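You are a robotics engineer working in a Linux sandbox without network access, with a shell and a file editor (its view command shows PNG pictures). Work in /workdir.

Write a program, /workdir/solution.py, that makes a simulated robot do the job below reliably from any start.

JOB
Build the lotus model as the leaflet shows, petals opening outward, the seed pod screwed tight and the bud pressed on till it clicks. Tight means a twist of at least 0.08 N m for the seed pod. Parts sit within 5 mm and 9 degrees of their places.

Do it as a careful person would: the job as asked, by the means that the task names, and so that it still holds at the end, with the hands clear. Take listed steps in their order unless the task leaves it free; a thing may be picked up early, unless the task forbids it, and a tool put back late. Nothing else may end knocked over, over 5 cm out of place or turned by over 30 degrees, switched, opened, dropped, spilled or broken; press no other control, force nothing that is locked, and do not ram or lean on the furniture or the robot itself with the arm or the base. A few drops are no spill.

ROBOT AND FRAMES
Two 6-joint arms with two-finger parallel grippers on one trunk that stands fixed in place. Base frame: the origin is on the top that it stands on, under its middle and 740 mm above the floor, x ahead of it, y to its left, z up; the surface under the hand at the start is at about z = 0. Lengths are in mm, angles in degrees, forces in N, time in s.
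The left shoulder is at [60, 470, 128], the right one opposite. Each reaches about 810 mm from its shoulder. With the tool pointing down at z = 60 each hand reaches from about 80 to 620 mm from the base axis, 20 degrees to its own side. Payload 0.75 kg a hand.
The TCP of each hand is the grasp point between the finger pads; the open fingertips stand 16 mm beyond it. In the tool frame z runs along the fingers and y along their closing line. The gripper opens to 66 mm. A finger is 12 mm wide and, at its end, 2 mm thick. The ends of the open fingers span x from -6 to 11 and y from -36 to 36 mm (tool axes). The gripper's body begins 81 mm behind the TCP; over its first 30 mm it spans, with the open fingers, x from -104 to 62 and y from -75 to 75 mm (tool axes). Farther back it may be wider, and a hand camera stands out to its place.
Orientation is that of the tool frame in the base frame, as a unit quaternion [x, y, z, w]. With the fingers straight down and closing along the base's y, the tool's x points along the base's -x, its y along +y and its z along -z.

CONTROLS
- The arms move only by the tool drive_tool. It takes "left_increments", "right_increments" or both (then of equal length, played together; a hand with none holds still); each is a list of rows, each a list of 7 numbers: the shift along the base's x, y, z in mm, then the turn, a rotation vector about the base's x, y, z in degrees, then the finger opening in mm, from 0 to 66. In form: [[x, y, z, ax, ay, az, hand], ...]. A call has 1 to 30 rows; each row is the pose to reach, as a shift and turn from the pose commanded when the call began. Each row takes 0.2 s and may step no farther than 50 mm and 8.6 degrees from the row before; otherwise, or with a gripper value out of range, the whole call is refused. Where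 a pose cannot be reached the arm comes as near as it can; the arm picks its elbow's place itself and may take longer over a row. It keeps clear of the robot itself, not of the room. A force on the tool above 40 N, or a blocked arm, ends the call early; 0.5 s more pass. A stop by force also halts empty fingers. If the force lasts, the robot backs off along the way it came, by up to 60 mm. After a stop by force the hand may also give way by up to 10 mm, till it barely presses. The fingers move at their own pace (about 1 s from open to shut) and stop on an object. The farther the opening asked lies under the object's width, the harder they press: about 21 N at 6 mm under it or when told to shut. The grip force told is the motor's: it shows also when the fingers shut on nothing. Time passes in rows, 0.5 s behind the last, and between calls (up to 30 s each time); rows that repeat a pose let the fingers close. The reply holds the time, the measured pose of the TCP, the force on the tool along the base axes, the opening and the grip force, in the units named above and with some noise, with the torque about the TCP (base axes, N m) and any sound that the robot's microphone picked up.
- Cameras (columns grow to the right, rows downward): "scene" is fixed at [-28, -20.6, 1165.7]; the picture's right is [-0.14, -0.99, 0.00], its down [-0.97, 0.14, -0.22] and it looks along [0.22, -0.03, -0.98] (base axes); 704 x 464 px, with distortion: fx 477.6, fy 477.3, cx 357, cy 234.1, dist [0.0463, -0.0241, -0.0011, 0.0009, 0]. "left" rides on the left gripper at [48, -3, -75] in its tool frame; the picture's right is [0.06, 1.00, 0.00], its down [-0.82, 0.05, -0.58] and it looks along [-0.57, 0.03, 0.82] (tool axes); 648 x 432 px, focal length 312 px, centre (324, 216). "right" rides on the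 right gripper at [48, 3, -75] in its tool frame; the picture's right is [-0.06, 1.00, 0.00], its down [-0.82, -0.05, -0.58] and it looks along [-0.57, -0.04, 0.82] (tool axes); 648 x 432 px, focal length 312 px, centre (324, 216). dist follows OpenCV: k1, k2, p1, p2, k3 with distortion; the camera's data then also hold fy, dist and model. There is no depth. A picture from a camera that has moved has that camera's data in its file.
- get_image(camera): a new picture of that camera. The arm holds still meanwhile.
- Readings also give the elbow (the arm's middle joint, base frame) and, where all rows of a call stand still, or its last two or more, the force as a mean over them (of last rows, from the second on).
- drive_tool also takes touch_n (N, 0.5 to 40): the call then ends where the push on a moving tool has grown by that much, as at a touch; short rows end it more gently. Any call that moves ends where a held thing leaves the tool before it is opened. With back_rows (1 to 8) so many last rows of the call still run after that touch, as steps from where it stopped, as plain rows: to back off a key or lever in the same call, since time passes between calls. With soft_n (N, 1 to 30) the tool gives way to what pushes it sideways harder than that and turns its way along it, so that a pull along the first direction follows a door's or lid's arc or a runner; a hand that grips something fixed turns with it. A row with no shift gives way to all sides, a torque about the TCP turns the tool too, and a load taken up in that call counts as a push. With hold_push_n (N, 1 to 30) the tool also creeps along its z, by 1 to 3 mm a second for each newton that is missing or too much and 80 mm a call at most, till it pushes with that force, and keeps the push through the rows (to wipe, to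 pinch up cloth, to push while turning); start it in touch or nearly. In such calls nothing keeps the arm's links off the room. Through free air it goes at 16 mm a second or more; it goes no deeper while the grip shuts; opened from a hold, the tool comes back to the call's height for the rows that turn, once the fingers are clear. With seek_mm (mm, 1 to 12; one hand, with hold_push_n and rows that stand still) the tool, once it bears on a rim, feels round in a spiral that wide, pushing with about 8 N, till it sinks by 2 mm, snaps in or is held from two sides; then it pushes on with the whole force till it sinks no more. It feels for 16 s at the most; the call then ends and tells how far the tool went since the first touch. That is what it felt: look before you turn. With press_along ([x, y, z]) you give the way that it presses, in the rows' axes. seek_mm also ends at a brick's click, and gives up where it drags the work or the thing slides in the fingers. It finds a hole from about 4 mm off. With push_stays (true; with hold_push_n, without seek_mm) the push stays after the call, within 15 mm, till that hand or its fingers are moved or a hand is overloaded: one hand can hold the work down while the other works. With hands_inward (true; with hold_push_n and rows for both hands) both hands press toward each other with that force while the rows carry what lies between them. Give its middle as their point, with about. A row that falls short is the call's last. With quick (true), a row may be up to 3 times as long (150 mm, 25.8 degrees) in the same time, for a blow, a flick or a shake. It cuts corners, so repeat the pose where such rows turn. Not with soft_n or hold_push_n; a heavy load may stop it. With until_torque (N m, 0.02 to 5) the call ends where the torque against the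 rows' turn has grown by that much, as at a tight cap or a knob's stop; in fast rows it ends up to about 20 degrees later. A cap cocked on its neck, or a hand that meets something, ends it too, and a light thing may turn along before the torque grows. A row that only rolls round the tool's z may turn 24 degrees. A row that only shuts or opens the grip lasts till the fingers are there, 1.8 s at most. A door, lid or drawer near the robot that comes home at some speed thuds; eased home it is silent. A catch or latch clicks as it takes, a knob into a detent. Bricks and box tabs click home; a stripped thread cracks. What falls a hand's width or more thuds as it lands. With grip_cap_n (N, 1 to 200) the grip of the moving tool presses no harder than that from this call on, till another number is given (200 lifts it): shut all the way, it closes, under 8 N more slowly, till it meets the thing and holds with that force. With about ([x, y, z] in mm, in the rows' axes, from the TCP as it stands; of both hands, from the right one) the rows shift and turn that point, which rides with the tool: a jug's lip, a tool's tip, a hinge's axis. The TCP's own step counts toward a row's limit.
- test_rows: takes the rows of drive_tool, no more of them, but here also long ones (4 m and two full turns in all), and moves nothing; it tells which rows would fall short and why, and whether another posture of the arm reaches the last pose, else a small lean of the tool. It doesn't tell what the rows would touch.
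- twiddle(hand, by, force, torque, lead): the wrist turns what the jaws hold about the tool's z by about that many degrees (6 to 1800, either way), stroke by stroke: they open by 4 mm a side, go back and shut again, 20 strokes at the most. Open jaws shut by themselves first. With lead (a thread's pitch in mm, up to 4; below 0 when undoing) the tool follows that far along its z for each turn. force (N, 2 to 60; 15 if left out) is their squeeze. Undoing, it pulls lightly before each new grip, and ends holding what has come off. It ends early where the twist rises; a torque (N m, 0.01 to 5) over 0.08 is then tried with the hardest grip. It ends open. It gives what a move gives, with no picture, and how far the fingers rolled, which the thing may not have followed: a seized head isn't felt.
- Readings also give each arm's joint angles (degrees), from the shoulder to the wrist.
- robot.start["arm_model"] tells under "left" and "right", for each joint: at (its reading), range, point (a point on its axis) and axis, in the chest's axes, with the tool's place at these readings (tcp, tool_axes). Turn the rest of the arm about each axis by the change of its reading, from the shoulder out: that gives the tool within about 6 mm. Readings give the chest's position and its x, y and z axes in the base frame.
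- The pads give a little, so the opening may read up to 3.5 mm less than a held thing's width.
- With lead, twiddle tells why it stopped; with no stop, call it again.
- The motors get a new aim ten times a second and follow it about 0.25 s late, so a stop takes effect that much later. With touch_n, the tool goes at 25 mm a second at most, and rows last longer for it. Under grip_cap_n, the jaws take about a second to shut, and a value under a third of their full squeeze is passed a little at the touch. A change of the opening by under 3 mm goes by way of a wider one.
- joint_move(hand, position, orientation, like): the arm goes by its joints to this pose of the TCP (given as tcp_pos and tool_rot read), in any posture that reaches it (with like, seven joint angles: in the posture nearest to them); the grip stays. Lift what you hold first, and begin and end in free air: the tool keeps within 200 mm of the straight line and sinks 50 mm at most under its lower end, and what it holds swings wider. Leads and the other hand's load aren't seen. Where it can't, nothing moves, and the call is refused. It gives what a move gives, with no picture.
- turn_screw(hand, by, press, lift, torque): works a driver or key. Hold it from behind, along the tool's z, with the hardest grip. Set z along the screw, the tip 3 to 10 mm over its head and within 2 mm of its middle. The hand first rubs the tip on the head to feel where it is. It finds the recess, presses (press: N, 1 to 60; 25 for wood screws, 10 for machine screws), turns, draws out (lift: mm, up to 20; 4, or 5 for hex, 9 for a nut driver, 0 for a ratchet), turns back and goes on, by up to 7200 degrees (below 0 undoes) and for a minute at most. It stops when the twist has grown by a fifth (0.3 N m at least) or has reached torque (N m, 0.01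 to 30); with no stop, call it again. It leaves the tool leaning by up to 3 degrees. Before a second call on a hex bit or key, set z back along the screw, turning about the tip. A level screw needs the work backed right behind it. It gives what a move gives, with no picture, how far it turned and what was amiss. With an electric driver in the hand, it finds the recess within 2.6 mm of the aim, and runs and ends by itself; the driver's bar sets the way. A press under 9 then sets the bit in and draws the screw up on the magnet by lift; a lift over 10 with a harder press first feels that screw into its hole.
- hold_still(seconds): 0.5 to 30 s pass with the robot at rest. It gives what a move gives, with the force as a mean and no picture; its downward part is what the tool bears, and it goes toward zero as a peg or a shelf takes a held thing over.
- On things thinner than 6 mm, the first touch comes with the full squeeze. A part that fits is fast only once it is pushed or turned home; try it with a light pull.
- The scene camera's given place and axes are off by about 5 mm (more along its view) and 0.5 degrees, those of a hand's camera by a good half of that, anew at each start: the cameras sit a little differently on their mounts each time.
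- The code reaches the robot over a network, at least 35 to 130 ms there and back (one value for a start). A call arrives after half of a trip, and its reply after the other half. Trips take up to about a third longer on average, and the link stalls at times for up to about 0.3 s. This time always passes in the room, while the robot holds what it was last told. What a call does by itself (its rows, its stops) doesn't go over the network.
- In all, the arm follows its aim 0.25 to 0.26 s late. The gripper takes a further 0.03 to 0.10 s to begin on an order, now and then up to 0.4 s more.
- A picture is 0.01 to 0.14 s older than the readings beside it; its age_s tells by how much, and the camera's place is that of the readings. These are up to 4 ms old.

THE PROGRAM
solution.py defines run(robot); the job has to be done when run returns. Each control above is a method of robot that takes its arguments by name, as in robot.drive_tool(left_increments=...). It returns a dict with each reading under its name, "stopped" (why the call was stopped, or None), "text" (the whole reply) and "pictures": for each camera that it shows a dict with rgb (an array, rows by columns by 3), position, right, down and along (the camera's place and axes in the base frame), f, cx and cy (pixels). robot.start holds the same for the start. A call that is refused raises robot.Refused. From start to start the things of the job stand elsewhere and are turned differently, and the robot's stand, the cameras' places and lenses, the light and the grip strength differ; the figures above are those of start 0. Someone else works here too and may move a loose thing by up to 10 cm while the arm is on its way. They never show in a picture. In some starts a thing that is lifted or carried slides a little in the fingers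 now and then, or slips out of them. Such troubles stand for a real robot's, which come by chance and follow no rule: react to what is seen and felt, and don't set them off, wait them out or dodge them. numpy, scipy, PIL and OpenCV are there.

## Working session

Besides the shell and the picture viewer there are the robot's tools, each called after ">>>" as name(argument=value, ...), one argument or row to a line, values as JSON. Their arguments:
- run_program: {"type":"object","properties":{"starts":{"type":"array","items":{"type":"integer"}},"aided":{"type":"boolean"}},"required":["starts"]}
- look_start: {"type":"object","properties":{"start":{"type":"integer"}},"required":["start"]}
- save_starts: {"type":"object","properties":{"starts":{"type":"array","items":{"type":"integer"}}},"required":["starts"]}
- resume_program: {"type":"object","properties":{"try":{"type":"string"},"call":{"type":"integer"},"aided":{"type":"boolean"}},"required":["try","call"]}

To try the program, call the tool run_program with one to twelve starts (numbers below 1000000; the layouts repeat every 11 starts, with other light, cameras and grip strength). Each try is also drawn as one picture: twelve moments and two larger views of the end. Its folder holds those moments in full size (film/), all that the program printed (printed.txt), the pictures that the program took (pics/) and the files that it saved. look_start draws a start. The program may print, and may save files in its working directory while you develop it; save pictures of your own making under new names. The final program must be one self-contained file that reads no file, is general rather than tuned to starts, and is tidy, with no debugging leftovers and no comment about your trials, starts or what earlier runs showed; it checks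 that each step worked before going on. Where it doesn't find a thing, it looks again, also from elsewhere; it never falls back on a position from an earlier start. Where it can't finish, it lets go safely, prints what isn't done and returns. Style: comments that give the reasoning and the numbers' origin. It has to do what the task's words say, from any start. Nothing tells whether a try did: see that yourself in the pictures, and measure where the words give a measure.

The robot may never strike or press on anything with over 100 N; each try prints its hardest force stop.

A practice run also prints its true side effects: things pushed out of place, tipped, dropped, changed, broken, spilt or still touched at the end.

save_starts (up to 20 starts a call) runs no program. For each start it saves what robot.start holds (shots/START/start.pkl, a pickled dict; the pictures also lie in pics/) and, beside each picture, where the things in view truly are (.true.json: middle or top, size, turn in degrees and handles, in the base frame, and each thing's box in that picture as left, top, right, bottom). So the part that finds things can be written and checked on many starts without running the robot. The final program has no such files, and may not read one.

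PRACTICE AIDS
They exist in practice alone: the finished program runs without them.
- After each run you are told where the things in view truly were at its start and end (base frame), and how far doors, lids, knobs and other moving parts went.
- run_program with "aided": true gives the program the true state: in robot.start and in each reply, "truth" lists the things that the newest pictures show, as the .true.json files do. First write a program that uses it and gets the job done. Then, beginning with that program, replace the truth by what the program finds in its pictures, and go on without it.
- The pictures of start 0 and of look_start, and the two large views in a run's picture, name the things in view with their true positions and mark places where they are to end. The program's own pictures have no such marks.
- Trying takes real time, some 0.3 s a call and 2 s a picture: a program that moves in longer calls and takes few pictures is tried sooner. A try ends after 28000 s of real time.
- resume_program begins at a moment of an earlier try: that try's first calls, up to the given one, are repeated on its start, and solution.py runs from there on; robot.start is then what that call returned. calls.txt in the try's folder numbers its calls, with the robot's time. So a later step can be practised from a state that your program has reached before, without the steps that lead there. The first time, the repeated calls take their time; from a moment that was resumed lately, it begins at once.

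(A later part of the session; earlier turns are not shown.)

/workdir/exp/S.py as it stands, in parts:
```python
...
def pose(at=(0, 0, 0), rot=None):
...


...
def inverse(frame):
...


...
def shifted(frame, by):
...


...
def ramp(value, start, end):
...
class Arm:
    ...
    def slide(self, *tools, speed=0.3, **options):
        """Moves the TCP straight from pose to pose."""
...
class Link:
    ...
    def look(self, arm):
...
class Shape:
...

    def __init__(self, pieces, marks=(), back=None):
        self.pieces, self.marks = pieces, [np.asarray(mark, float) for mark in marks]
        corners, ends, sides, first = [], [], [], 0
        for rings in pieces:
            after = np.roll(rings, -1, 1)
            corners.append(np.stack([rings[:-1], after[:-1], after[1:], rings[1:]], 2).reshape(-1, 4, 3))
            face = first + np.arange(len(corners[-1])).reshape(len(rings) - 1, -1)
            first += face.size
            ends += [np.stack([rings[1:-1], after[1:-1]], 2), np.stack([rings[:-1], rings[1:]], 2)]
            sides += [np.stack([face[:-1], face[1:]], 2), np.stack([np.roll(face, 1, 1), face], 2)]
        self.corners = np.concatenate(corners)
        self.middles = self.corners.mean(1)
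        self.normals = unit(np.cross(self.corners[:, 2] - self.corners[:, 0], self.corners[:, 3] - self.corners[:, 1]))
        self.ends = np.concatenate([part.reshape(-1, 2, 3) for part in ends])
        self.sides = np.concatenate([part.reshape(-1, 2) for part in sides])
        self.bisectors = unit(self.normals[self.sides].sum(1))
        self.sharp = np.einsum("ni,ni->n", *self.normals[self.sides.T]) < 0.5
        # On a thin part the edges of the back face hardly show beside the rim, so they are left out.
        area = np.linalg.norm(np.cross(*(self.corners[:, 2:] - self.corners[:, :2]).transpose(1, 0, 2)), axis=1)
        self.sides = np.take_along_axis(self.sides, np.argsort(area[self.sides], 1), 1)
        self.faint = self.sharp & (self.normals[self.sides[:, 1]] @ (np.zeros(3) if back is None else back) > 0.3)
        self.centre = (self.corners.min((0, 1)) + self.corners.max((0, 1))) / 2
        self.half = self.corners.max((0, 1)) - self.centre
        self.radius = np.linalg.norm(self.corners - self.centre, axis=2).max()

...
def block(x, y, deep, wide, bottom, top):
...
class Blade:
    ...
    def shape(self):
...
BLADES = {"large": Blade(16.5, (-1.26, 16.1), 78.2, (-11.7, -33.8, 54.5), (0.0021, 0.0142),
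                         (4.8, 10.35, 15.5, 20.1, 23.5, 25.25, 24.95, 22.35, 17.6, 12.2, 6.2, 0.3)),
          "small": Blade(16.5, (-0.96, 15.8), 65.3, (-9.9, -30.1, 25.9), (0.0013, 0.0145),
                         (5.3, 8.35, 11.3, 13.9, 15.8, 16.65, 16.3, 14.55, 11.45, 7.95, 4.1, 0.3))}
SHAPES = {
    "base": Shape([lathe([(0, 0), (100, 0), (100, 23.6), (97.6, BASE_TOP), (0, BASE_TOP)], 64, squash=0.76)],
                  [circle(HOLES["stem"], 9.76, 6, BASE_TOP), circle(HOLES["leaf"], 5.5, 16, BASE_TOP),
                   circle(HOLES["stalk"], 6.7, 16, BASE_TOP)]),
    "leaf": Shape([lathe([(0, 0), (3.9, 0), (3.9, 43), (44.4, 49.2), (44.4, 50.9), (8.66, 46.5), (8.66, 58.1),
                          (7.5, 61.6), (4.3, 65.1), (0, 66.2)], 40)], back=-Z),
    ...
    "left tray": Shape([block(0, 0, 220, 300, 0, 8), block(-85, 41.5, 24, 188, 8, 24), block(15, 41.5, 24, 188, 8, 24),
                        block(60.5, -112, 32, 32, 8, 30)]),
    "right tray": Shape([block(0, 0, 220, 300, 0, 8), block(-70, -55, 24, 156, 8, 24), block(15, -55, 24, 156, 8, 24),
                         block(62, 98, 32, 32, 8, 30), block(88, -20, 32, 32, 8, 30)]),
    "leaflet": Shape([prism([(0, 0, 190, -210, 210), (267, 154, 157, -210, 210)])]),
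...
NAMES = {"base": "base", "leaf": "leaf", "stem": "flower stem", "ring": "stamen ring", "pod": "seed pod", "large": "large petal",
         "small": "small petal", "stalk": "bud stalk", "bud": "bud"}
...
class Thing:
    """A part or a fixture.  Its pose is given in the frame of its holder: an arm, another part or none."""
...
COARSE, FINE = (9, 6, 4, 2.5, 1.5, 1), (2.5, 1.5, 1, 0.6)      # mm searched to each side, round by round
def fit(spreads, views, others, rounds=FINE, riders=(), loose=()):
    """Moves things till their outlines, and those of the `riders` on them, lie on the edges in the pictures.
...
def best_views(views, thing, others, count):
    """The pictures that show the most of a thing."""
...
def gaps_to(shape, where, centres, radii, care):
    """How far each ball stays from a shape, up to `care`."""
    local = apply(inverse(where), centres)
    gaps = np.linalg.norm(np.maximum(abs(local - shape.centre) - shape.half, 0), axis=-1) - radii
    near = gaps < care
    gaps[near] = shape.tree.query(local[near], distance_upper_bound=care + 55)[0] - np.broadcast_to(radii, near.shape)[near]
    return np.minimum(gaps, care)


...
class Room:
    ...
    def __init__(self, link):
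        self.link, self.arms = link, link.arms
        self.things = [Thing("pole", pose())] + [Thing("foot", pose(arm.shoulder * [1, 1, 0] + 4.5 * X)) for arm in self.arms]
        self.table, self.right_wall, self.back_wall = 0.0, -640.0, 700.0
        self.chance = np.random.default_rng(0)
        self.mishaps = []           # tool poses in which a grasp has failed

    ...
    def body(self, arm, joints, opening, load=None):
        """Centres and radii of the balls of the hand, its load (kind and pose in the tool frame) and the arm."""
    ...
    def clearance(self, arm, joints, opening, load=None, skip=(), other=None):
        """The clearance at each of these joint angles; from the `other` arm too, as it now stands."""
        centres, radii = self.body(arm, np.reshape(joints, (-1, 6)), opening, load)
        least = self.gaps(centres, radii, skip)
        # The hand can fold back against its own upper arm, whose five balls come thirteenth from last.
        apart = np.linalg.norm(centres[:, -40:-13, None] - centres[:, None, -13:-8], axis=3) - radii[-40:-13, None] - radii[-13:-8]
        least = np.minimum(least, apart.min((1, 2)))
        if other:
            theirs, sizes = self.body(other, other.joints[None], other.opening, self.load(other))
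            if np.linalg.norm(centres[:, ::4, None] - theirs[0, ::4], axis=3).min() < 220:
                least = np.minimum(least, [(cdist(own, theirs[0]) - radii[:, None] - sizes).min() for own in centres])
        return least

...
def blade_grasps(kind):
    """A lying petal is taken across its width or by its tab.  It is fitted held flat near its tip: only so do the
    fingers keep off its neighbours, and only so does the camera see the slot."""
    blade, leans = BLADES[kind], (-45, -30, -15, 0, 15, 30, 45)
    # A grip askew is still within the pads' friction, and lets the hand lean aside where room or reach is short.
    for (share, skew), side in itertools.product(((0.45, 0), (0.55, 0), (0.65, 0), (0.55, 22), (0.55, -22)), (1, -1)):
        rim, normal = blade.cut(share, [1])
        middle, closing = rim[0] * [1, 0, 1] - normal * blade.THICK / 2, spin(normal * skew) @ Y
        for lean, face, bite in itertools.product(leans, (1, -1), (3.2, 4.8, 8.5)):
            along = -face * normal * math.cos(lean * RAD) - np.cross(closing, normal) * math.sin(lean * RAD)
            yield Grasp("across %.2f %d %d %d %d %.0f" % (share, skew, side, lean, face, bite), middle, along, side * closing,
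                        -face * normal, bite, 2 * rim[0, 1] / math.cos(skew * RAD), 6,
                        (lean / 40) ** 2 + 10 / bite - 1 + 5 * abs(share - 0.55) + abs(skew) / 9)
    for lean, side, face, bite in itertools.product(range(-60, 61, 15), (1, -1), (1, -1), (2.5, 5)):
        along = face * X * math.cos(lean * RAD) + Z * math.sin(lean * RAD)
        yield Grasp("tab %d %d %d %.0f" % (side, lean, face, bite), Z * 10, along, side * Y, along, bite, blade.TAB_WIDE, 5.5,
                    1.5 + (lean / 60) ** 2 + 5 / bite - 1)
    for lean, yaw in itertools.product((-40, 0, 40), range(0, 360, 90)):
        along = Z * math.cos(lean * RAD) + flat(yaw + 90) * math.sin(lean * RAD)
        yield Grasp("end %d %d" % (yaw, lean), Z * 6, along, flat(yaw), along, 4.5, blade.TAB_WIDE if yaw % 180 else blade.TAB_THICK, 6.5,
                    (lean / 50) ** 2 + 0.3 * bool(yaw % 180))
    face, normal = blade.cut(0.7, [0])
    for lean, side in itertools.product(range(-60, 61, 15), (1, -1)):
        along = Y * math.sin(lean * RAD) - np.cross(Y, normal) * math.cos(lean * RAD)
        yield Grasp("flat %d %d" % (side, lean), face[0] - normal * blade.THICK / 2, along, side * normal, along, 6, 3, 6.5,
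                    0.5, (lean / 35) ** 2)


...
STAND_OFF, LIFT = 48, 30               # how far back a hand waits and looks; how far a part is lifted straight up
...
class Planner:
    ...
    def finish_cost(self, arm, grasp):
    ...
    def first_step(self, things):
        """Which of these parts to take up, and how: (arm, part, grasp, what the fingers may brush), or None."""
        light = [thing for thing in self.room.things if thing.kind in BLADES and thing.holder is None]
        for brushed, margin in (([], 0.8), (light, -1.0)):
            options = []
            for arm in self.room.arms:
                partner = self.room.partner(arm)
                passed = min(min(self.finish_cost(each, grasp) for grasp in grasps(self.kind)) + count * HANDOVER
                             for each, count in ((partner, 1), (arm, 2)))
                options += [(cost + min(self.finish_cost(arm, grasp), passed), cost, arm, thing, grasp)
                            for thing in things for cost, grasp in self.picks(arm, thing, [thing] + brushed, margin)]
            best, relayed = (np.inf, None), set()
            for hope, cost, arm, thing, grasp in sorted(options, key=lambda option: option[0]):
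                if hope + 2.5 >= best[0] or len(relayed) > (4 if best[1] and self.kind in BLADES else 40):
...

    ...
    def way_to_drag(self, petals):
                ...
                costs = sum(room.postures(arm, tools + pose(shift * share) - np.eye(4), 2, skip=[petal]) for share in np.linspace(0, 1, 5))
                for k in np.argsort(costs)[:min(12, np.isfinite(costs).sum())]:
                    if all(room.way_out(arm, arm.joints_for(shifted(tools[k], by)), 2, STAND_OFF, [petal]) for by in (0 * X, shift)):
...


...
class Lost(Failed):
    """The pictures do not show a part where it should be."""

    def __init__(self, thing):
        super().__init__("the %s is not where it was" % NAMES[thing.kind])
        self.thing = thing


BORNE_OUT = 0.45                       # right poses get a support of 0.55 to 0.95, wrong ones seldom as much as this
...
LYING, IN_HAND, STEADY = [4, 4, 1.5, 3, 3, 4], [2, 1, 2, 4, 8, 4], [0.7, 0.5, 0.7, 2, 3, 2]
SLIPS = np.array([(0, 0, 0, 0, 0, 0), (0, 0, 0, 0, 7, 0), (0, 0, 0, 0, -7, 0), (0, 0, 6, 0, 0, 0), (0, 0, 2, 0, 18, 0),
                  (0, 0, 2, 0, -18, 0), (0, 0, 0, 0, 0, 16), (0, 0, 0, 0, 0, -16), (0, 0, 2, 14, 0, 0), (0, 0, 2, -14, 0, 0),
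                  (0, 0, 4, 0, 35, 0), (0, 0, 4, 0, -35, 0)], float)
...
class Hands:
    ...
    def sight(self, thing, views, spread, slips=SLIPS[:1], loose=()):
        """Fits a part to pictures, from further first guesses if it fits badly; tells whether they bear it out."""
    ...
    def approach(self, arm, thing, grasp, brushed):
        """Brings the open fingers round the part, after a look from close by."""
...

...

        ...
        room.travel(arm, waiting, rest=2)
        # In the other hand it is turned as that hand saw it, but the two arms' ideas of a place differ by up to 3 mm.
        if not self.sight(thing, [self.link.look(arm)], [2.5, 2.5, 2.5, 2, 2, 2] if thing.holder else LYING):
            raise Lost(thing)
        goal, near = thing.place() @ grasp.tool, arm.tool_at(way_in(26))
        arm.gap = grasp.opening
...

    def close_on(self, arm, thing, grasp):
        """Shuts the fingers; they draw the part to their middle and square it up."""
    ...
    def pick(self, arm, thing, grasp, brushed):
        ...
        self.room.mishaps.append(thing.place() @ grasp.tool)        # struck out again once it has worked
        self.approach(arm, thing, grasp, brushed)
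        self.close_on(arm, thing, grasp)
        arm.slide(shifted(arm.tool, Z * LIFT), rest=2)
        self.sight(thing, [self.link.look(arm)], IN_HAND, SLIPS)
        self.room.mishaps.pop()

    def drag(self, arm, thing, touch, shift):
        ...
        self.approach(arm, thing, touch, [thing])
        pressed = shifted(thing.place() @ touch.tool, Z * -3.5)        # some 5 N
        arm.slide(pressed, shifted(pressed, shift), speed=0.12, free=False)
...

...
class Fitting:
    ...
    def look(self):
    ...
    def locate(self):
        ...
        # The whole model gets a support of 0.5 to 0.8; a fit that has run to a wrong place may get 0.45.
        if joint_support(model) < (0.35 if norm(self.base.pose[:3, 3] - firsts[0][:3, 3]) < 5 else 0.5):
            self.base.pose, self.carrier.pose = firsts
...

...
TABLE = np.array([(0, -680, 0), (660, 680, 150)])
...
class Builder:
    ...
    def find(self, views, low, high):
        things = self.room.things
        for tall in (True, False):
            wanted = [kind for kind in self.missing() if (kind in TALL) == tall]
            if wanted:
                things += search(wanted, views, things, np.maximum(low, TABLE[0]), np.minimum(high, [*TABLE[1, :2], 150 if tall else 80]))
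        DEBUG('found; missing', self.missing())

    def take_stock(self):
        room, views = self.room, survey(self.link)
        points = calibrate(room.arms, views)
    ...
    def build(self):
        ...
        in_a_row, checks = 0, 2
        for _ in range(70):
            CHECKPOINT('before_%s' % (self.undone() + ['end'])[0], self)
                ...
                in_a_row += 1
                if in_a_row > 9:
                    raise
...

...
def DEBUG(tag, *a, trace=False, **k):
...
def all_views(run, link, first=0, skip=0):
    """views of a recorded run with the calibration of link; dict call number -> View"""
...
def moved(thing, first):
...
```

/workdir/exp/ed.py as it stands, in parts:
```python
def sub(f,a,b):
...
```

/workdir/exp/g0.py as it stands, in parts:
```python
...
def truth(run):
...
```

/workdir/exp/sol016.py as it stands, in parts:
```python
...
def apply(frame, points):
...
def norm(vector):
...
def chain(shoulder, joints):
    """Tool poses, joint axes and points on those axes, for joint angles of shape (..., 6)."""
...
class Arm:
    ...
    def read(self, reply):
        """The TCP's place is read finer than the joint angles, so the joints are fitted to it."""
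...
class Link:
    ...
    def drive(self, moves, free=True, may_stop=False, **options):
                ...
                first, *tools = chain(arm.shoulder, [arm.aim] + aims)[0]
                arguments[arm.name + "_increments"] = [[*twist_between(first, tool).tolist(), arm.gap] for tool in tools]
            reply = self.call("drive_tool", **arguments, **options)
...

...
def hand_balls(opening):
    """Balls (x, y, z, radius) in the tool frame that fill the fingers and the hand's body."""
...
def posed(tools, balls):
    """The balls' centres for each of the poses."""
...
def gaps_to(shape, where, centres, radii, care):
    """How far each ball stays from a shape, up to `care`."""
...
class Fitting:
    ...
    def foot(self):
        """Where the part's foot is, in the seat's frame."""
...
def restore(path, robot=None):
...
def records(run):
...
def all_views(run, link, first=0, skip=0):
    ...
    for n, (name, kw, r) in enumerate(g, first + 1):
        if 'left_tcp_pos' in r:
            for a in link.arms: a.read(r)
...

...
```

View /workdir/v/b.jpg

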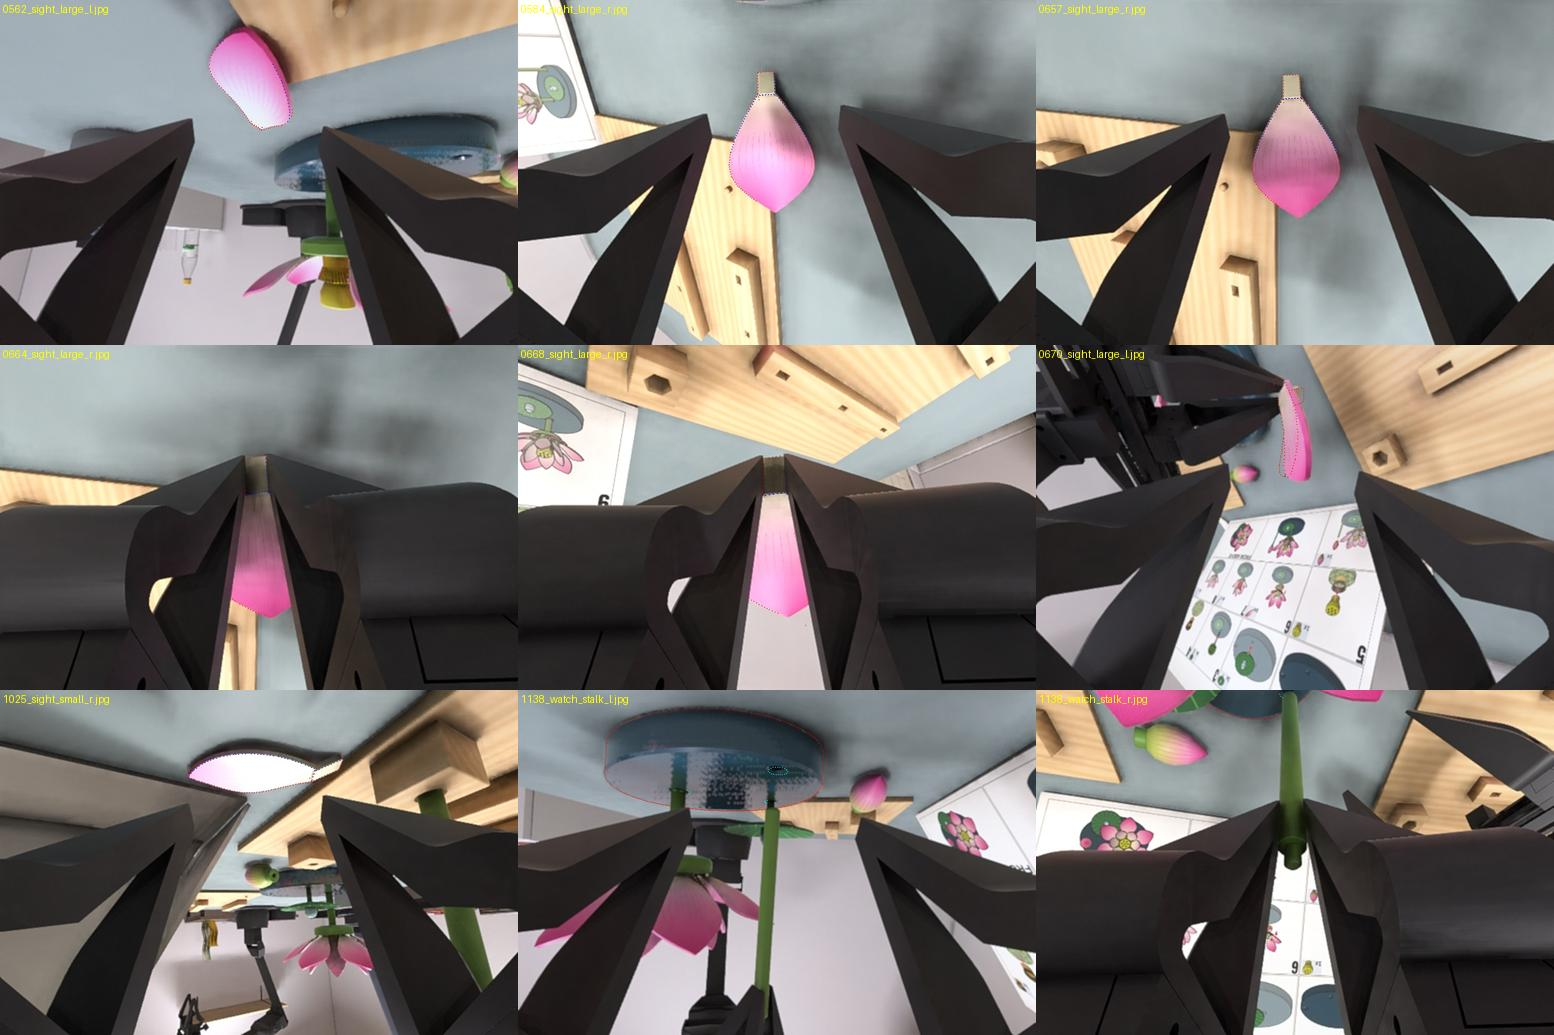

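View /workdir/v/a.jpg

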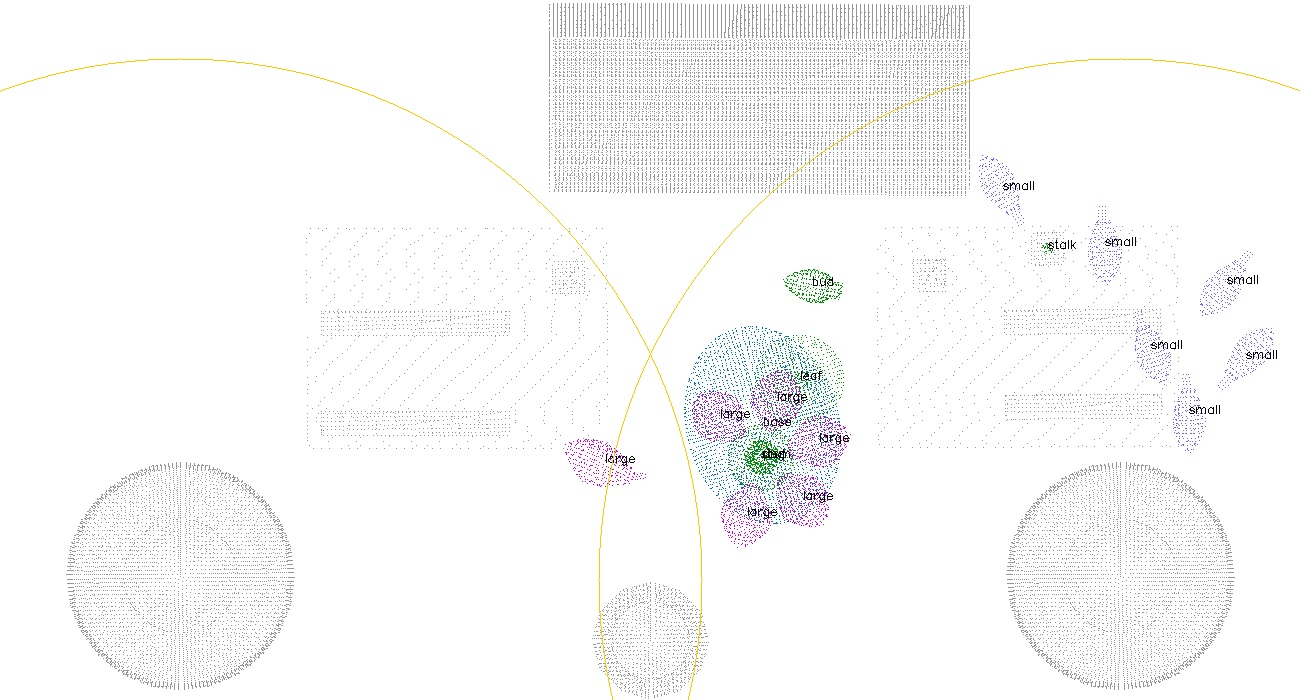

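```bash
cd /workdir; f() { awk -v a=$2 -v b=$3 '$1>=a && $1<=b && NR>4' runs/016_start$1/log.txt | sed 's/where=.*//; s/np.float64//g' | cut -c1-${4:-170}; echo; }; f 34 575 612 260; f 46 798 812 260; f 41 543 560; f 41 784 795; f 41 850 868; for r in runs/014_* runs/016_*; do grep -A6 -E " plan .* tab " $r/log.txt | grep -E "plan|gripped|TROUBLE|next" | awk '/plan/{printf "\n%s", $0; next} {printf " | %s %s %s %s", $3,$4,$(NF-1),$NF}' | sed -E 's/^ *[0-9]+ +[0-9]+ plan (left|right) \[.*\] //; s/cost=[0-9.]* brushed=[0-9]*//; s/where=[^|]*//; s/width=8.85//' ; done | cut -c1-70 | grep tab | sort | uniq -c | sort -k4,4n | head -60
```

```text
 581   993 inspect base 0.54
 581   993   sits large 0.85 160 [-0.48  0.14  0.14] [0.12 3.74 0.  ]
 581   993 plan left [196. 389.   1.] across 0.55 22 1 30 1 8 cost=18.25 brushed=0
 583   999   sight large [(0.92)] moved=[-0.6  0.1 -0.4  1.6  0.7 -0.1]
 585  1002    reply drive_tool None {'left hand out of reach, approached as far as the arm can': "row 3 (row 3: the arm would meet the robot's body; short by 4.0 mm and 0.0 degrees)"}
 585  1002 TROUBLE a move was cut short (out of reach) 
 590  1008 plan left [195. 389.   1.] tab 1 -30 1 2 cost=18.43 brushed=0
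 592  1013   sight large [(0.67)] moved=[ 0.  -0.7  0.3 -1.3 -1.   0. ]
 593  1014    reply drive_tool None {'left hand out of reach, approached as far as the arm can': "row 3 (row 3: the arm would meet the robot's body; short by 4.0 mm and 0.0 degrees)"}
 593  1014 TROUBLE a move was cut short (out of reach) 
 598  1020 plan left [196. 388.   1.] across 0.55 22 -1 30 1 8 cost=22.26 brushed=0
 601  1030   sight large [(0.82)] moved=[ 0.5  1.   0.5  0.4 -0.3 -0.1]
 603  1033    reply drive_tool None {'left hand out of reach, approached as far as the arm can': "row 3 (row 3: the arm would meet the robot's body; short by 9.0 mm and 0.0 degrees)"}
 603  1033 TROUBLE a move was cut short (out of reach) 
 608  1039 drag left [196. 389.   1.] [ -0. -50.   0.] cost=0.43
 611  1047   sight large [(0.9)] moved=[-0.3 -0.7 -0.8  0.9  0.8 -0.2]

 801  1322   watch 0.85 0.73 0.21 foot=[-0.43  0.24  0.22] held=[-1.7 -0.2 -0.6  0.1 -3.4 -0.3] base=[ 0.2 -0.  -0.5  0.2] shift=[-0.1  0.9  0.8]
 801  1322   sits small 0.85 133 [-0.43  0.24  0.22] [-0.12  3.36 -0.34]
 801  1322 plan right [ 213. -458.    5.] across 0.55 -22 -1 30 1 5 cost=18.94 brushed=0
 805  1337   sight small [(0.91)] moved=[-0.7 -0.  -0.8 -0.3 -1.4 -0.1]
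 807  1340    reply drive_tool None {'right hand out of reach, approached as far as the arm can': "row 6 (row 6: the arm would meet the robot's body; short by 4.0 mm and 0.0 degrees)"}
 807  1340 TROUBLE a move was cut short (out of reach) 
 812  1347 plan right [ 212. -458.    4.] across 0.55 -22 1 30 1 3 cost=22.23 brushed=0

 544   946   gripped tab 1 -45 1 5 opening=8.0 width=8.85
 546   948   sight large [(0.3), (0.12), (0.28), (0.05), (0.09), (0.17), (0.21), (0.38), (0.22), (0.08), (0.02), (0.05)] moved=[ -4.7   0.6  -1.6  -8.2  -3.5 -11. ]
 546   948 next left fit=inf relay=12.83 grasp=end 180 0 at=[ 220. -100.  240.]
 550   956   sight large [(0.13), (0.04), (0.07), (0.11), (0.1), (0.05), (0.2), (0.2), (0.09), (0.03), (0.11), (0.05)] moved=[-1.8 -0.5 -2.3  0.4 -4.3 11.9]
 552   960   sight large [(0.91)] moved=[-5.5 -0.  -2.  -1.8  1.  -0.8]
 554   964   at grasp 4.56 [ 5.4  -4.19  0.38  0.11  0.   -0.71]
 554   964 TROUBLE the fingers did not get round the large petal 
 559   970 next left fit=inf relay=13.12 grasp=across 0.55 0 1 0 -1 8 at=[ 310. -100.  240.]

 786  1310   watch 0.88 0.76 0.33 foot=[-0.45 -0.1   0.  ] held=[ 1.3  1.2 -0.9 -2.6  2.3 -0.1] base=[-0.6 -0.9  0.  -0.7] shift=[ 0.2 -0.4 -0.1]
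 786  1310   sits small 0.88 102 [-0.45 -0.1   0.  ] [ 0.66  3.39 -0.11]
 786  1310 plan right [400. -91.  11.] tab -1 -30 1 2 cost=10.25 brushed=0
 790  1320   sight small [(0.38)] moved=[ 0.1 -0.2 -0.8  0.1  0.  -0.1]
 790  1320 TROUBLE the small petal is not where it was 

 851  1414   watch 0.53 0.73 0.83 foot=[0.68 0.82 0.68] held=[ 1.5  0.6  0.4 -0.3  1.2 -1.6] base=[ 1.1 -0.2  0.4  0.2] shift=[ 0.5  0.5 -0.2]
 851  1414   sits small 0.53 116 [0.68 0.82 0.68] [-0.32  1.23 -1.6 ]
 851  1414 plan left [400. -91.  11.] tab 1 30 1 5 cost=12.89 brushed=0
 855  1426   sight small [(0.83)] moved=[ 1.9 -0.6 -0.3 -0.4 -0.2  0.2]
 861  1434   at grasp 5.19 [ 1.53 -1.32  5.16 -0.21 -0.18 -1.22]
 861  1434 TROUBLE the fingers did not get round the small petal 
 866  1440 plan right [402. -92.  10.] tab 1 -30 1 2 cost=15.62 brushed=0

      1 tab -1 -60 1 2  | TROUBLE a < mount:2225
      1 tab -1 -60 1 5  | TROUBLE a < mount:2225
      1 tab 1 -60 1 2  | TROUBLE a < mount:2225
      1 tab 1 -60 1 2  | gripped tab opening=11.6  | next right 100. 150.]
      1 tab 1 -60 1 2  | gripped tab opening=13.7  | TROUBLE the < build:2381
      1 tab 1 -60 1 2  | gripped tab opening=13.9  | TROUBLE the < build:2381
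      1 tab 1 -60 1 2  | gripped tab opening=14.3  | TROUBLE the < build:2381
      1 tab 1 -60 1 5  | TROUBLE a < mount:2225
      1 tab -1 -45 1 2  | gripped tab opening=8.3  | next left 200. 150.]
      1 tab -1 -45 1 5  | gripped tab opening=7.8  | next left -100. 240.]
      1 tab 1 -45 1 5  | TROUBLE no < mount:2225
      1 tab 1 -45 1 5  | gripped tab opening=8.0  | next left -100. 240.]
      1 tab 1 -45 1 5  | gripped tab opening=8.3  | next left -100. 240.]
      1 tab -1 -30 1 2  | TROUBLE the < build:2381
      1 tab -1 -30 1 2  | gripped tab opening=7.7  | next right -200. 240.]
      1 tab -1 -30 1 2  | gripped tab opening=8.1  | next right -100. 150.]
      1 tab -1 -30 1 5  | gripped tab opening=8.1  | next right -100. 150.]
      1 tab 1 -30 1 2  | TROUBLE a < mount:2225
      1 tab 1 -30 1 2  | TROUBLE a < pick:1824
      1 tab 1 -30 1 2  | TROUBLE a < pick:1879
      1 tab 1 -30 1 2  | gripped tab opening=7.8  | next right -200. 150.]
      1 tab 1 -30 1 2  | gripped tab opening=7.9  | next right -200. 150.]
      1 tab 1 -30 1 2  | gripped tab opening=8.4  | next right -100. 240.]
      1 tab 1 -30 1 2  | gripped tab opening=9.9  | next right -200. 150.]
      1 tab -1 -15 1 2  | TROUBLE a < pick:1824
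      1 tab -1 -15 1 2  | gripped tab opening=7.6  | next right 100. 240.]
      1 tab -1 -15 1 2  | gripped tab opening=8.0  | next right 0. 240.]
      1 tab -1 -15 1 2  | gripped tab opening=8.1  | next right -200. 150.]
      1 tab -1 -15 1 2  | gripped tab opening=8.2  | next right -200. 150.]
      1 tab -1 -15 1 2  | gripped tab opening=8.2  | next right -200. 240.]
      1 tab -1 -15 1 5  | gripped tab opening=7.7  | next left 200. 150.]
      1 tab 1 -15 1 2  | gripped tab opening=7.6  | next right -200. 240.]
      1 tab 1 -15 1 2  | gripped tab opening=8.0  | next right -200. 150.]
      1 tab 1 -15 1 2  | gripped tab opening=8.1  | next right -200. 150.]
      1 tab 1 -15 1 5  | gripped tab opening=7.8  | next right -100. 150.]
      2 tab -1 -15 1 5  | TROUBLE a < pick:1824
      1 tab -1 0 1 2  | gripped tab opening=7.9  | next right -200. 150.]
      1 tab -1 0 1 5  | gripped tab opening=7.9  | next right -0. 150.]
      1 tab -1 0 1 5  | gripped tab opening=8.1  | next right -100. 240.]
      1 tab 1 15 -1 2  | gripped tab opening=7.8  | next right -200. 150.]
      1 tab 1 15 1 2  | gripped tab opening=7.9  | next right -100. 150.]
      1 tab 1 30 1 5  | TROUBLE the < build:2381
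```

```bash
cd /workdir/exp; cat > t.py <<'E'
from g4 import *
import glob
for run,ns in (('016_start34',(585,593,603)),('016_start46',(807,))):
    B=restore(sorted(glob.glob('/workdir/runs/%s/ck/*before_leaf.ck'%run))[0]); room=B.room
    start,g=records(run)
    for n,(name,kw,r) in enumerate(g,1):
        if 'left_tcp_pos' in r:
            for a in room.arms: a.read(r)
        if n in ns:
            arm=[a for a in room.arms if a.name+'_increments' in kw][0]; foot=room.things[1+room.arms.index(arm)]
            rows=kw[arm.name+'_increments']; balls=hand_balls(round(rows[-1][6]))
            for tag,T in (('read',chain(arm.shoulder,arm.joints)[0]),('true',arm.tool)):
                gp=gaps_to(foot.shape,foot.pose,posed(T[None],balls),balls[:,3],40)[0]; k=gp.argmin()
                print(run,n,tag,T[:3,3].round(),'gap %.1f'%gp[k],balls[k],apply(T,balls[k,:3]).round())
            print('   rows',len(rows),np.round(rows[-1],1),[k for k in r if 'reach' in k and 1],[v for k,v in r.items() if 'reach' in k])
E
python3 t.py
```

```text
016_start34 585 read [182. 372.  33.] gap 1.7 [ 10.91 -40.94 -11.     6.06] [142. 378.  50.]
016_start34 585 true [189. 365.  30.] gap 10.0 [ 14.22 -46.57 -34.     9.98] [141. 362.  65.]
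   rows 6 [  1.8  15.1 -20.8   0.   -0.1   0.   66. ] ['left hand out of reach, approached as far as the arm can'] ["row 3 (row 3: the arm would meet the robot's body; short by 4.0 mm and 0.0 degrees)"]
016_start34 593 read [212. 425.  55.] gap 9.2 [-10.02 -23.57 -34.     9.98] [193. 438.  90.]
016_start34 593 true [218. 429.  52.] gap 13.5 [-10.02 -23.57 -34.     9.98] [198. 441.  88.]
   rows 6 [ -5.4  -5.3 -24.6  -1.3   0.2   0.   20. ] ['left hand out of reach, approached as far as the arm can'] ["row 3 (row 3: the arm would meet the robot's body; short by 4.0 mm and 0.0 degrees)"]
016_start34 603 read [181. 374.  40.] gap 2.4 [-10.02  46.57 -34.     9.98] [134. 366.  74.]
016_start34 603 true [189. 366.  37.] gap 10.3 [-10.02  46.57 -34.     9.98] [140. 360.  69.]
   rows 6 [  2.4  15.2 -21.1  -0.   -0.1  -0.   66. ] ['left hand out of reach, approached as far as the arm can'] ["row 3 (row 3: the arm would meet the robot's body; short by 9.0 mm and 0.0 degrees)"]
016_start46 807 read [ 211. -450.   26.] gap 3.6 [-10.02 -37.57 -34.     9.98] [ 182. -424.   60.]
016_start46 807 true [ 214. -445.   23.] gap 7.4 [-10.02 -37.57 -34.     9.98] [ 184. -419.   56.]
   rows 6 [ -6.3 -12.6 -22.2   0.1   0.1   0.1  48. ] ['right hand out of reach, approached as far as the arm can'] ["row 6 (row 6: the arm would meet the robot's body; short by 4.0 mm and 0.0 degrees)"]
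```

```bash
cd /workdir; for s in 33 43 39 31 41 34 46 40; do echo -n "$s: "; grep " stroke " runs/016_start$s/log.txt | awk '{printf "(%d h%.1f) ", $5,$6}'; grep -B2 -E "reply twiddle" runs/016_start$s/log.txt | grep watch | sed 's/.*foot=/foot=/; s/held.*//' | tr '\n' ' '; grep "sits pod" runs/016_start$s/log.txt | cut -c13-70 | tr '\n' ' '; echo; done; grep -h "sits" runs/016_start*/log.txt | python3 -c "
import sys,re,collections,numpy as np
d=collections.defaultdict(list)
for l in sys.stdin:
    w=l.split(); n=[float(x) for x in re.findall(r'-?\d+\.?\d*',l.split(w[3],1)[1])]
    d[w[3]].append((n[0],np.linalg.norm(n[2:5]),np.linalg.norm(n[5:8]) if w[3] in('large','small') else np.linalg.norm(n[5:7])))
for k,v in d.items():
    v=np.array(v); print(k,len(v),'support',np.percentile(v[:,0],[0,10,50]).round(2),'off',np.percentile(v[:,1],[50,90,100]).round(1),'turn',np.percentile(v[:,2],[50,90,100]).round(1))
"
```

```text
33: (149 h6.2) (149 h6.2) (149 h5.6) (149 h4.8) (149 h3.9) (149 h3.1) (149 h2.3) (149 h1.5) (-95 h0.7) foot=[0.19 0.16 0.1 ]   sits pod 0.9 108 [0.36 0.12 0.32] [-0.48 -0.15  0.23]  sits pod 0.71 137 [ 0.67 -0.31  0.07] [ 0.06 -1.12  0.2 ] 
43: (149 h6.4) (149 h5.8) (149 h4.9) (149 h4.1) (149 h3.1) (149 h2.3) (149 h1.5) (-60 h0.7) foot=[-0.12  0.2   0.52]   sits pod 0.86 109 [-0.46 -0.22  0.27] [-0.99  0.61 -1.47] 
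39: (149 h6.3) (149 h5.8) (149 h4.9) (149 h4.1) (149 h3.2) (149 h2.3) (149 h1.5) (-46 h0.7) foot=[-0.34 -0.12  0.33]   sits pod 0.88 106 [-0.19  0.02  0.2 ] [-0.07 -0.44  0.28]  sits pod 0.73 122 [-0.55  0.45  1.74] [-1.48 -0.34  0.53] 
31: (149 h6.3) (149 h6.2) (149 h5.2) (149 h4.4) (149 h3.5) (149 h2.7) (149 h1.9) (101 h1.2) foot=[-0.48  0.02  0.63]   sits pod 0.9 107 [-0.07  0.22  0.47] [ 0.51 -0.8   1.87]  sits pod 0.76 117 [0.06 0.2  0.4 ] [-0.06  0.78  1.11] 
41: (149 h6.5) (149 h5.8) (149 h5.0) (149 h4.2) (149 h3.4) (149 h2.5) (149 h1.7) (35 h0.8) foot=[-0.01  0.18  0.27]   sits pod 0.9 102 [ 0.32 -0.62  0.34] [-1.81 -0.77 -0.11]  sits pod 0.83 156 [0.01 0.12 0.26] [ 0.12 -0.19 -0.63] 
34: (149 h6.2) (149 h6.0) (149 h5.2) (149 h4.4) (149 h3.6) (149 h2.7) (149 h1.8) (102 h0.9) foot=[-0.13  0.48  0.58]   sits pod 0.9 109 [0.19 0.56 0.43] [ 0.29 -0.5  -0.92]  sits pod 0.78 145 [-0.27  0.07  0.16] [-0.73 -0.6  -0.84] 
46: (149 h6.2) (149 h5.9) (149 h5.1) (149 h4.2) (149 h3.4) (149 h2.5) (149 h1.7) (53 h0.8) foot=[-0.02  0.42  0.23]   sits pod 0.85 108 [ 0.44 -0.24  0.37] [-1.5 -0.7  1.6]  sits pod 0.78 120 [0.06 0.47 0.48] [ 1.59 -0.58 -0.82] 
40: (149 h6.5) (149 h5.9) (149 h5.0) (149 h4.2) (149 h3.4) (149 h2.5) (149 h1.6) (20 h0.9) foot=[-0.04 -0.    0.19]   sits pod 0.91 106 [-0.04 -0.61  0.48] [-1.73  0.1  -1.25]  sits pod 0.81 151 [0.06 0.57 0.76] [-0.17 -0.57 -0.02] 
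leaf 15 support [0.4  0.69 0.74] off [1.2 1.9 2. ] turn [0.6 1.1 1.6]
stem 15 support [0.46 0.53 0.71] off [0.7 1.1 1.4] turn [0.5 1.  1.2]
ring 15 support [0.56 0.59 0.71] off [0.6 1.2 1.6] turn [0.5 1.2 1.6]
pod 15 support [0.71 0.74 0.85] off [0.6 0.9 1.9] turn [0.9 1.7 2. ]
large 100 support [0.32 0.45 0.85] off [0.8 1.6 3.1] turn [4.  5.  9.6]
small 86 support [0.49 0.56 0.84] off [0.8 1.7 3.2] turn [3.6 4.7 8.8]
stalk 14 support [0.82 0.83 0.9 ] off [0.7 1.  1.2] turn [0.4 1.  1.5]
bud 14 support [0.66 0.66 0.71] off [0.4 1.4 1.9] turn [0.5 0.9 1.7]
```

```bash
cd /workdir/exp; export OMP_NUM_THREADS=1 OPENBLAS_NUM_THREADS=1; cat > p.py <<'E'
from ed import sub
sub('60_room.py','''    local = apply(inverse(where), centres)
    gaps = np.linalg.norm(np.maximum(abs(local - shape.centre) - shape.half, 0), axis=-1) - radii
''','''    local = apply(inverse(where), centres)
    if shape.blocks is not None:
        beyond = np.maximum(shape.blocks[0] - local[..., None, :], local[..., None, :] - shape.blocks[1])
        return np.minimum((np.linalg.norm(np.maximum(beyond, 0), axis=-1) + np.minimum(beyond.max(-1), 0)).min(-1) - radii, care)
    gaps = np.linalg.norm(np.maximum(abs(local - shape.centre) - shape.half, 0), axis=-1) - radii
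''')
sub('40_shape.py','''    def __init__(self, pieces, marks=(), back=None):
        self.pieces, self.marks = pieces, [np.asarray(mark, float) for mark in marks]
''','''    def __init__(self, pieces, marks=(), back=None, blocky=False):
        self.marks = [np.asarray(mark, float) for mark in marks]
        self.blocks = (np.min(pieces, (1, 2)), np.max(pieces, (1, 2))) if blocky else None      # each piece's corners
''')
sub('45_parts.py','block(60.5, -112, 32, 32, 8, 30)]),','block(60.5, -112, 32, 32, 8, 30)], blocky=True),')
sub('45_parts.py','block(88, -20, 32, 32, 8, 30)]),','block(88, -20, 32, 32, 8, 30)], blocky=True),')
sub('60_room.py','''        centres, radii = self.body(arm, np.reshape(joints, (-1, 6)), opening, load)
        least = self.gaps(centres, radii, skip)
''','''        joints = np.reshape(joints, (-1, 6))
        centres, radii = self.body(arm, joints, opening, load)
        least = self.gaps(centres, radii, skip)
        # The robot keeps a hand off its arm's foot by the readings and aims, which lie up to 15 mm from the truth.
        foot, balls = self.feet[arm], hand_balls(round(opening))
        as_read = posed(chain(arm.shoulder, joints)[0], balls)
        least = np.minimum(least, gaps_to(foot.shape, foot.pose, as_read, balls[:, 3] + 5, self.CARE).min(1))
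''')
sub('60_room.py','''        self.things = [Thing("pole", pose())] + [Thing("foot", pose(arm.shoulder * [1, 1, 0] + 4.5 * X)) for arm in self.arms]
''','''        self.feet = {arm: Thing("foot", pose(arm.shoulder * [1, 1, 0] + 4.5 * X)) for arm in self.arms}
        self.things = [Thing("pole", pose()), *self.feet.values()]
''')
sub('70_grasps.py','itertools.product(range(-60, 61, 15), (1, -1), (1, -1), (2.5, 5)):','itertools.product(range(-45, 61, 15), (1, -1), (1, -1), (2.5, 5)):')
sub('75_plan.py','''        light = [thing for thing in self.room.things if thing.kind in BLADES and thing.holder is None]
''','''        light = [thing for thing in self.room.things if thing.kind in BLADES and thing.holder is None]
        # Petals that lie near the flower go first, before it spreads over them.
        later = {thing: 8 * ramp(norm((thing.middle - self.carrier.middle)[:2]), 160, 220) * (self.kind == "large") for thing in things}
''')
sub('75_plan.py','''                options += [(cost + min(self.finish_cost(arm, grasp), passed), cost, arm, thing, grasp)
''','''                options += [(cost + later[thing] + min(self.finish_cost(arm, grasp), passed), cost + later[thing], arm, thing, grasp)
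''')
sub('75_plan.py','''                for k in np.argsort(costs)[:min(12,''','''                for k in np.argsort(costs + room.chance.random(len(costs)))[:min(12,''')
sub('80_hands.py','Z * -3.5)        # some 5 N','Z * -5)        # some 6 N')
sub('80_hands.py','(0.35 if norm','(0.28 if norm')
sub('80_hands.py','''        # In the other hand it is turned as that hand saw it, but the two arms' ideas of a place differ by up to 3 mm.
        if not self.sight(thing, [self.link.look(arm)], [2.5, 2.5, 2.5, 2, 2, 2] if thing.holder else LYING):
            raise Lost(thing)
''','''        spread, slips = LYING, SLIPS[:1]
        if thing.holder:        # it is turned as the other hand saw it, if it did; their ideas of a place differ by up to 3 mm
            spread, slips = ([2.5] * 3 + [2] * 3, slips) if thing.support > BORNE_OUT else ([2.5] * 3 + [6] * 3, SLIPS)
        if not self.sight(thing, [self.link.look(arm)], spread, slips):
            raise Lost(thing)
''')
sub('80_hands.py','''    """The pictures do not show a part where it should be."""

    def __init__(self, thing):
        super().__init__("the %s is not where it was" % NAMES[thing.kind])
''','''    """A part is not where it should be, or may have been pushed away."""

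    def __init__(self, thing, what=None):
        super().__init__(what or "the %s is not where it was" % NAMES[thing.kind])
''')
sub('80_hands.py','''        self.approach(arm, thing, grasp, brushed)
        self.close_on(arm, thing, grasp)
        arm.slide(shifted(arm.tool, Z * LIFT)''','''        try:
            self.approach(arm, thing, grasp, brushed)
            self.close_on(arm, thing, grasp)
        except Failed as trouble:
            raise Lost(thing, str(trouble)) from trouble
        arm.slide(shifted(arm.tool, Z * LIFT)''')
sub('90_job.py','''        things = self.room.things
        for tall in (True, False):
''','''        things = self.room.things
        for tray in [thing for thing in things if "tray" in thing.kind]:        # a finger may have pushed it
            first = tray.pose
            fit({tray: [10, 10, 0.3, 0.05, 0.05, 3]}, best_views(views, tray, things, 5), things, (20, 14) + COARSE)
            DEBUG('  tray', tray.kind, tray.support, tray.seen, moved(tray, first))
            if tray.support < BORNE_OUT or tray.seen < 150:
                tray.pose = first
        for tall in (True, False):
''')
sub('90_job.py','for _ in range(70):','for _ in range(90):')
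sub('90_job.py','if in_a_row > 9:','if in_a_row > 14:')
E
python3 p.py; cd ..; python3 build.py; grep -n "\.pieces" src/* dev.py exp/*.py | grep -v "exp/S.py\|sol0" | head; cd exp; cat > t.py <<'E'
from g4 import *
import glob,re,S
for s in (43,33,34,41,31):
    run='016_start%d'%s
    B=restore(sorted(glob.glob('/workdir/runs/%s/ck/*before_leaf.ck'%run))[0]); V=all_views(run,B.link,skip=80)
    for t in B.room.things: t.shape=SHAPES[t.kind]
    for l in open('/workdir/runs/%s/log.txt'%run):
        if 'found; missing' in l and int(l.split()[0])>80:
            n=int(l.split()[0]); views=[V[k] for k in V if n-11<k<=n]; print(s,n,len(views))
            first=[t.pose for t in B.room.things]; B.find(views,*TABLE)
            for t,p in zip(B.room.things,first): t.pose=p
E
python3 t.py | grep -v found
```

```text
exp/p.py:11:        self.pieces, self.marks = pieces, [np.asarray(mark, float) for mark in marks]
43 605 5
   tray right tray 0.55 80 [ 1.  -1.4 -0.  -0.  -0.   0.1]
   tray left tray 0.63 996 [-19.1  -1.9   0.1   0.    0.1   3. ]
33 418 5
   tray right tray 0.58 125 [ 0.  -1.6 -0.1  0.  -0.   0.2]
   tray left tray 0.7 720 [ 0.2 -0.3  0.3  0.   0.  -0. ]
33 580 5
   tray right tray 0.45 236 [-0.1 -1.3 -0.   0.  -0.   0.1]
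   tray left tray 0.22 386 [14.4  7.8  0.   0.  -0.1  3.7]
33 653 5
   tray right tray 0.41 170 [-0.3 -0.7  0.   0.   0.  -0. ]
   tray left tray 0.54 458 [20.2  9.4  0.4  0.   0.   6.4]
33 691 5
   tray right tray 0.45 33 [-3.9 -0.5 -0.  -0.   0.  -0.3]
   tray left tray 0.58 367 [19.4 11.1 -0.1  0.  -0.   6. ]
33 1039 5
   tray right tray 0.63 521 [ 0.2  0.9  0.1 -0.   0.   0. ]
   tray left tray 0.31 103 [ 6.7  9.8 -0.  -0.  -0.   0.6]
33 1063 5
   tray right tray 0.6 424 [ 0.2  0.7  0.1 -0.   0.   0. ]
   tray left tray 0.33 160 [ 7.8 14.6 -0.  -0.  -0.  -0.3]
34 631 5
   tray right tray 0.38 65 [-0.5 -3.4  0.1 -0.   0.  -0.1]
   tray left tray 0.68 693 [ 0.2 -0.2  0.6  0.  -0.  -0.1]
41 805 5
   tray right tray 0.72 492 [-0.1 -0.1  0.1 -0.   0.   0. ]
   tray left tray 0.42 261 [ 0.   1.2 -0.1  0.  -0.   0.1]
31 662 5
   tray right tray 0.72 408 [ 0.3 -0.2  0.2 -0.   0.   0. ]
   tray left tray 0.41 230 [ 0.5  1.3  0.  -0.  -0.  -0. ]
```

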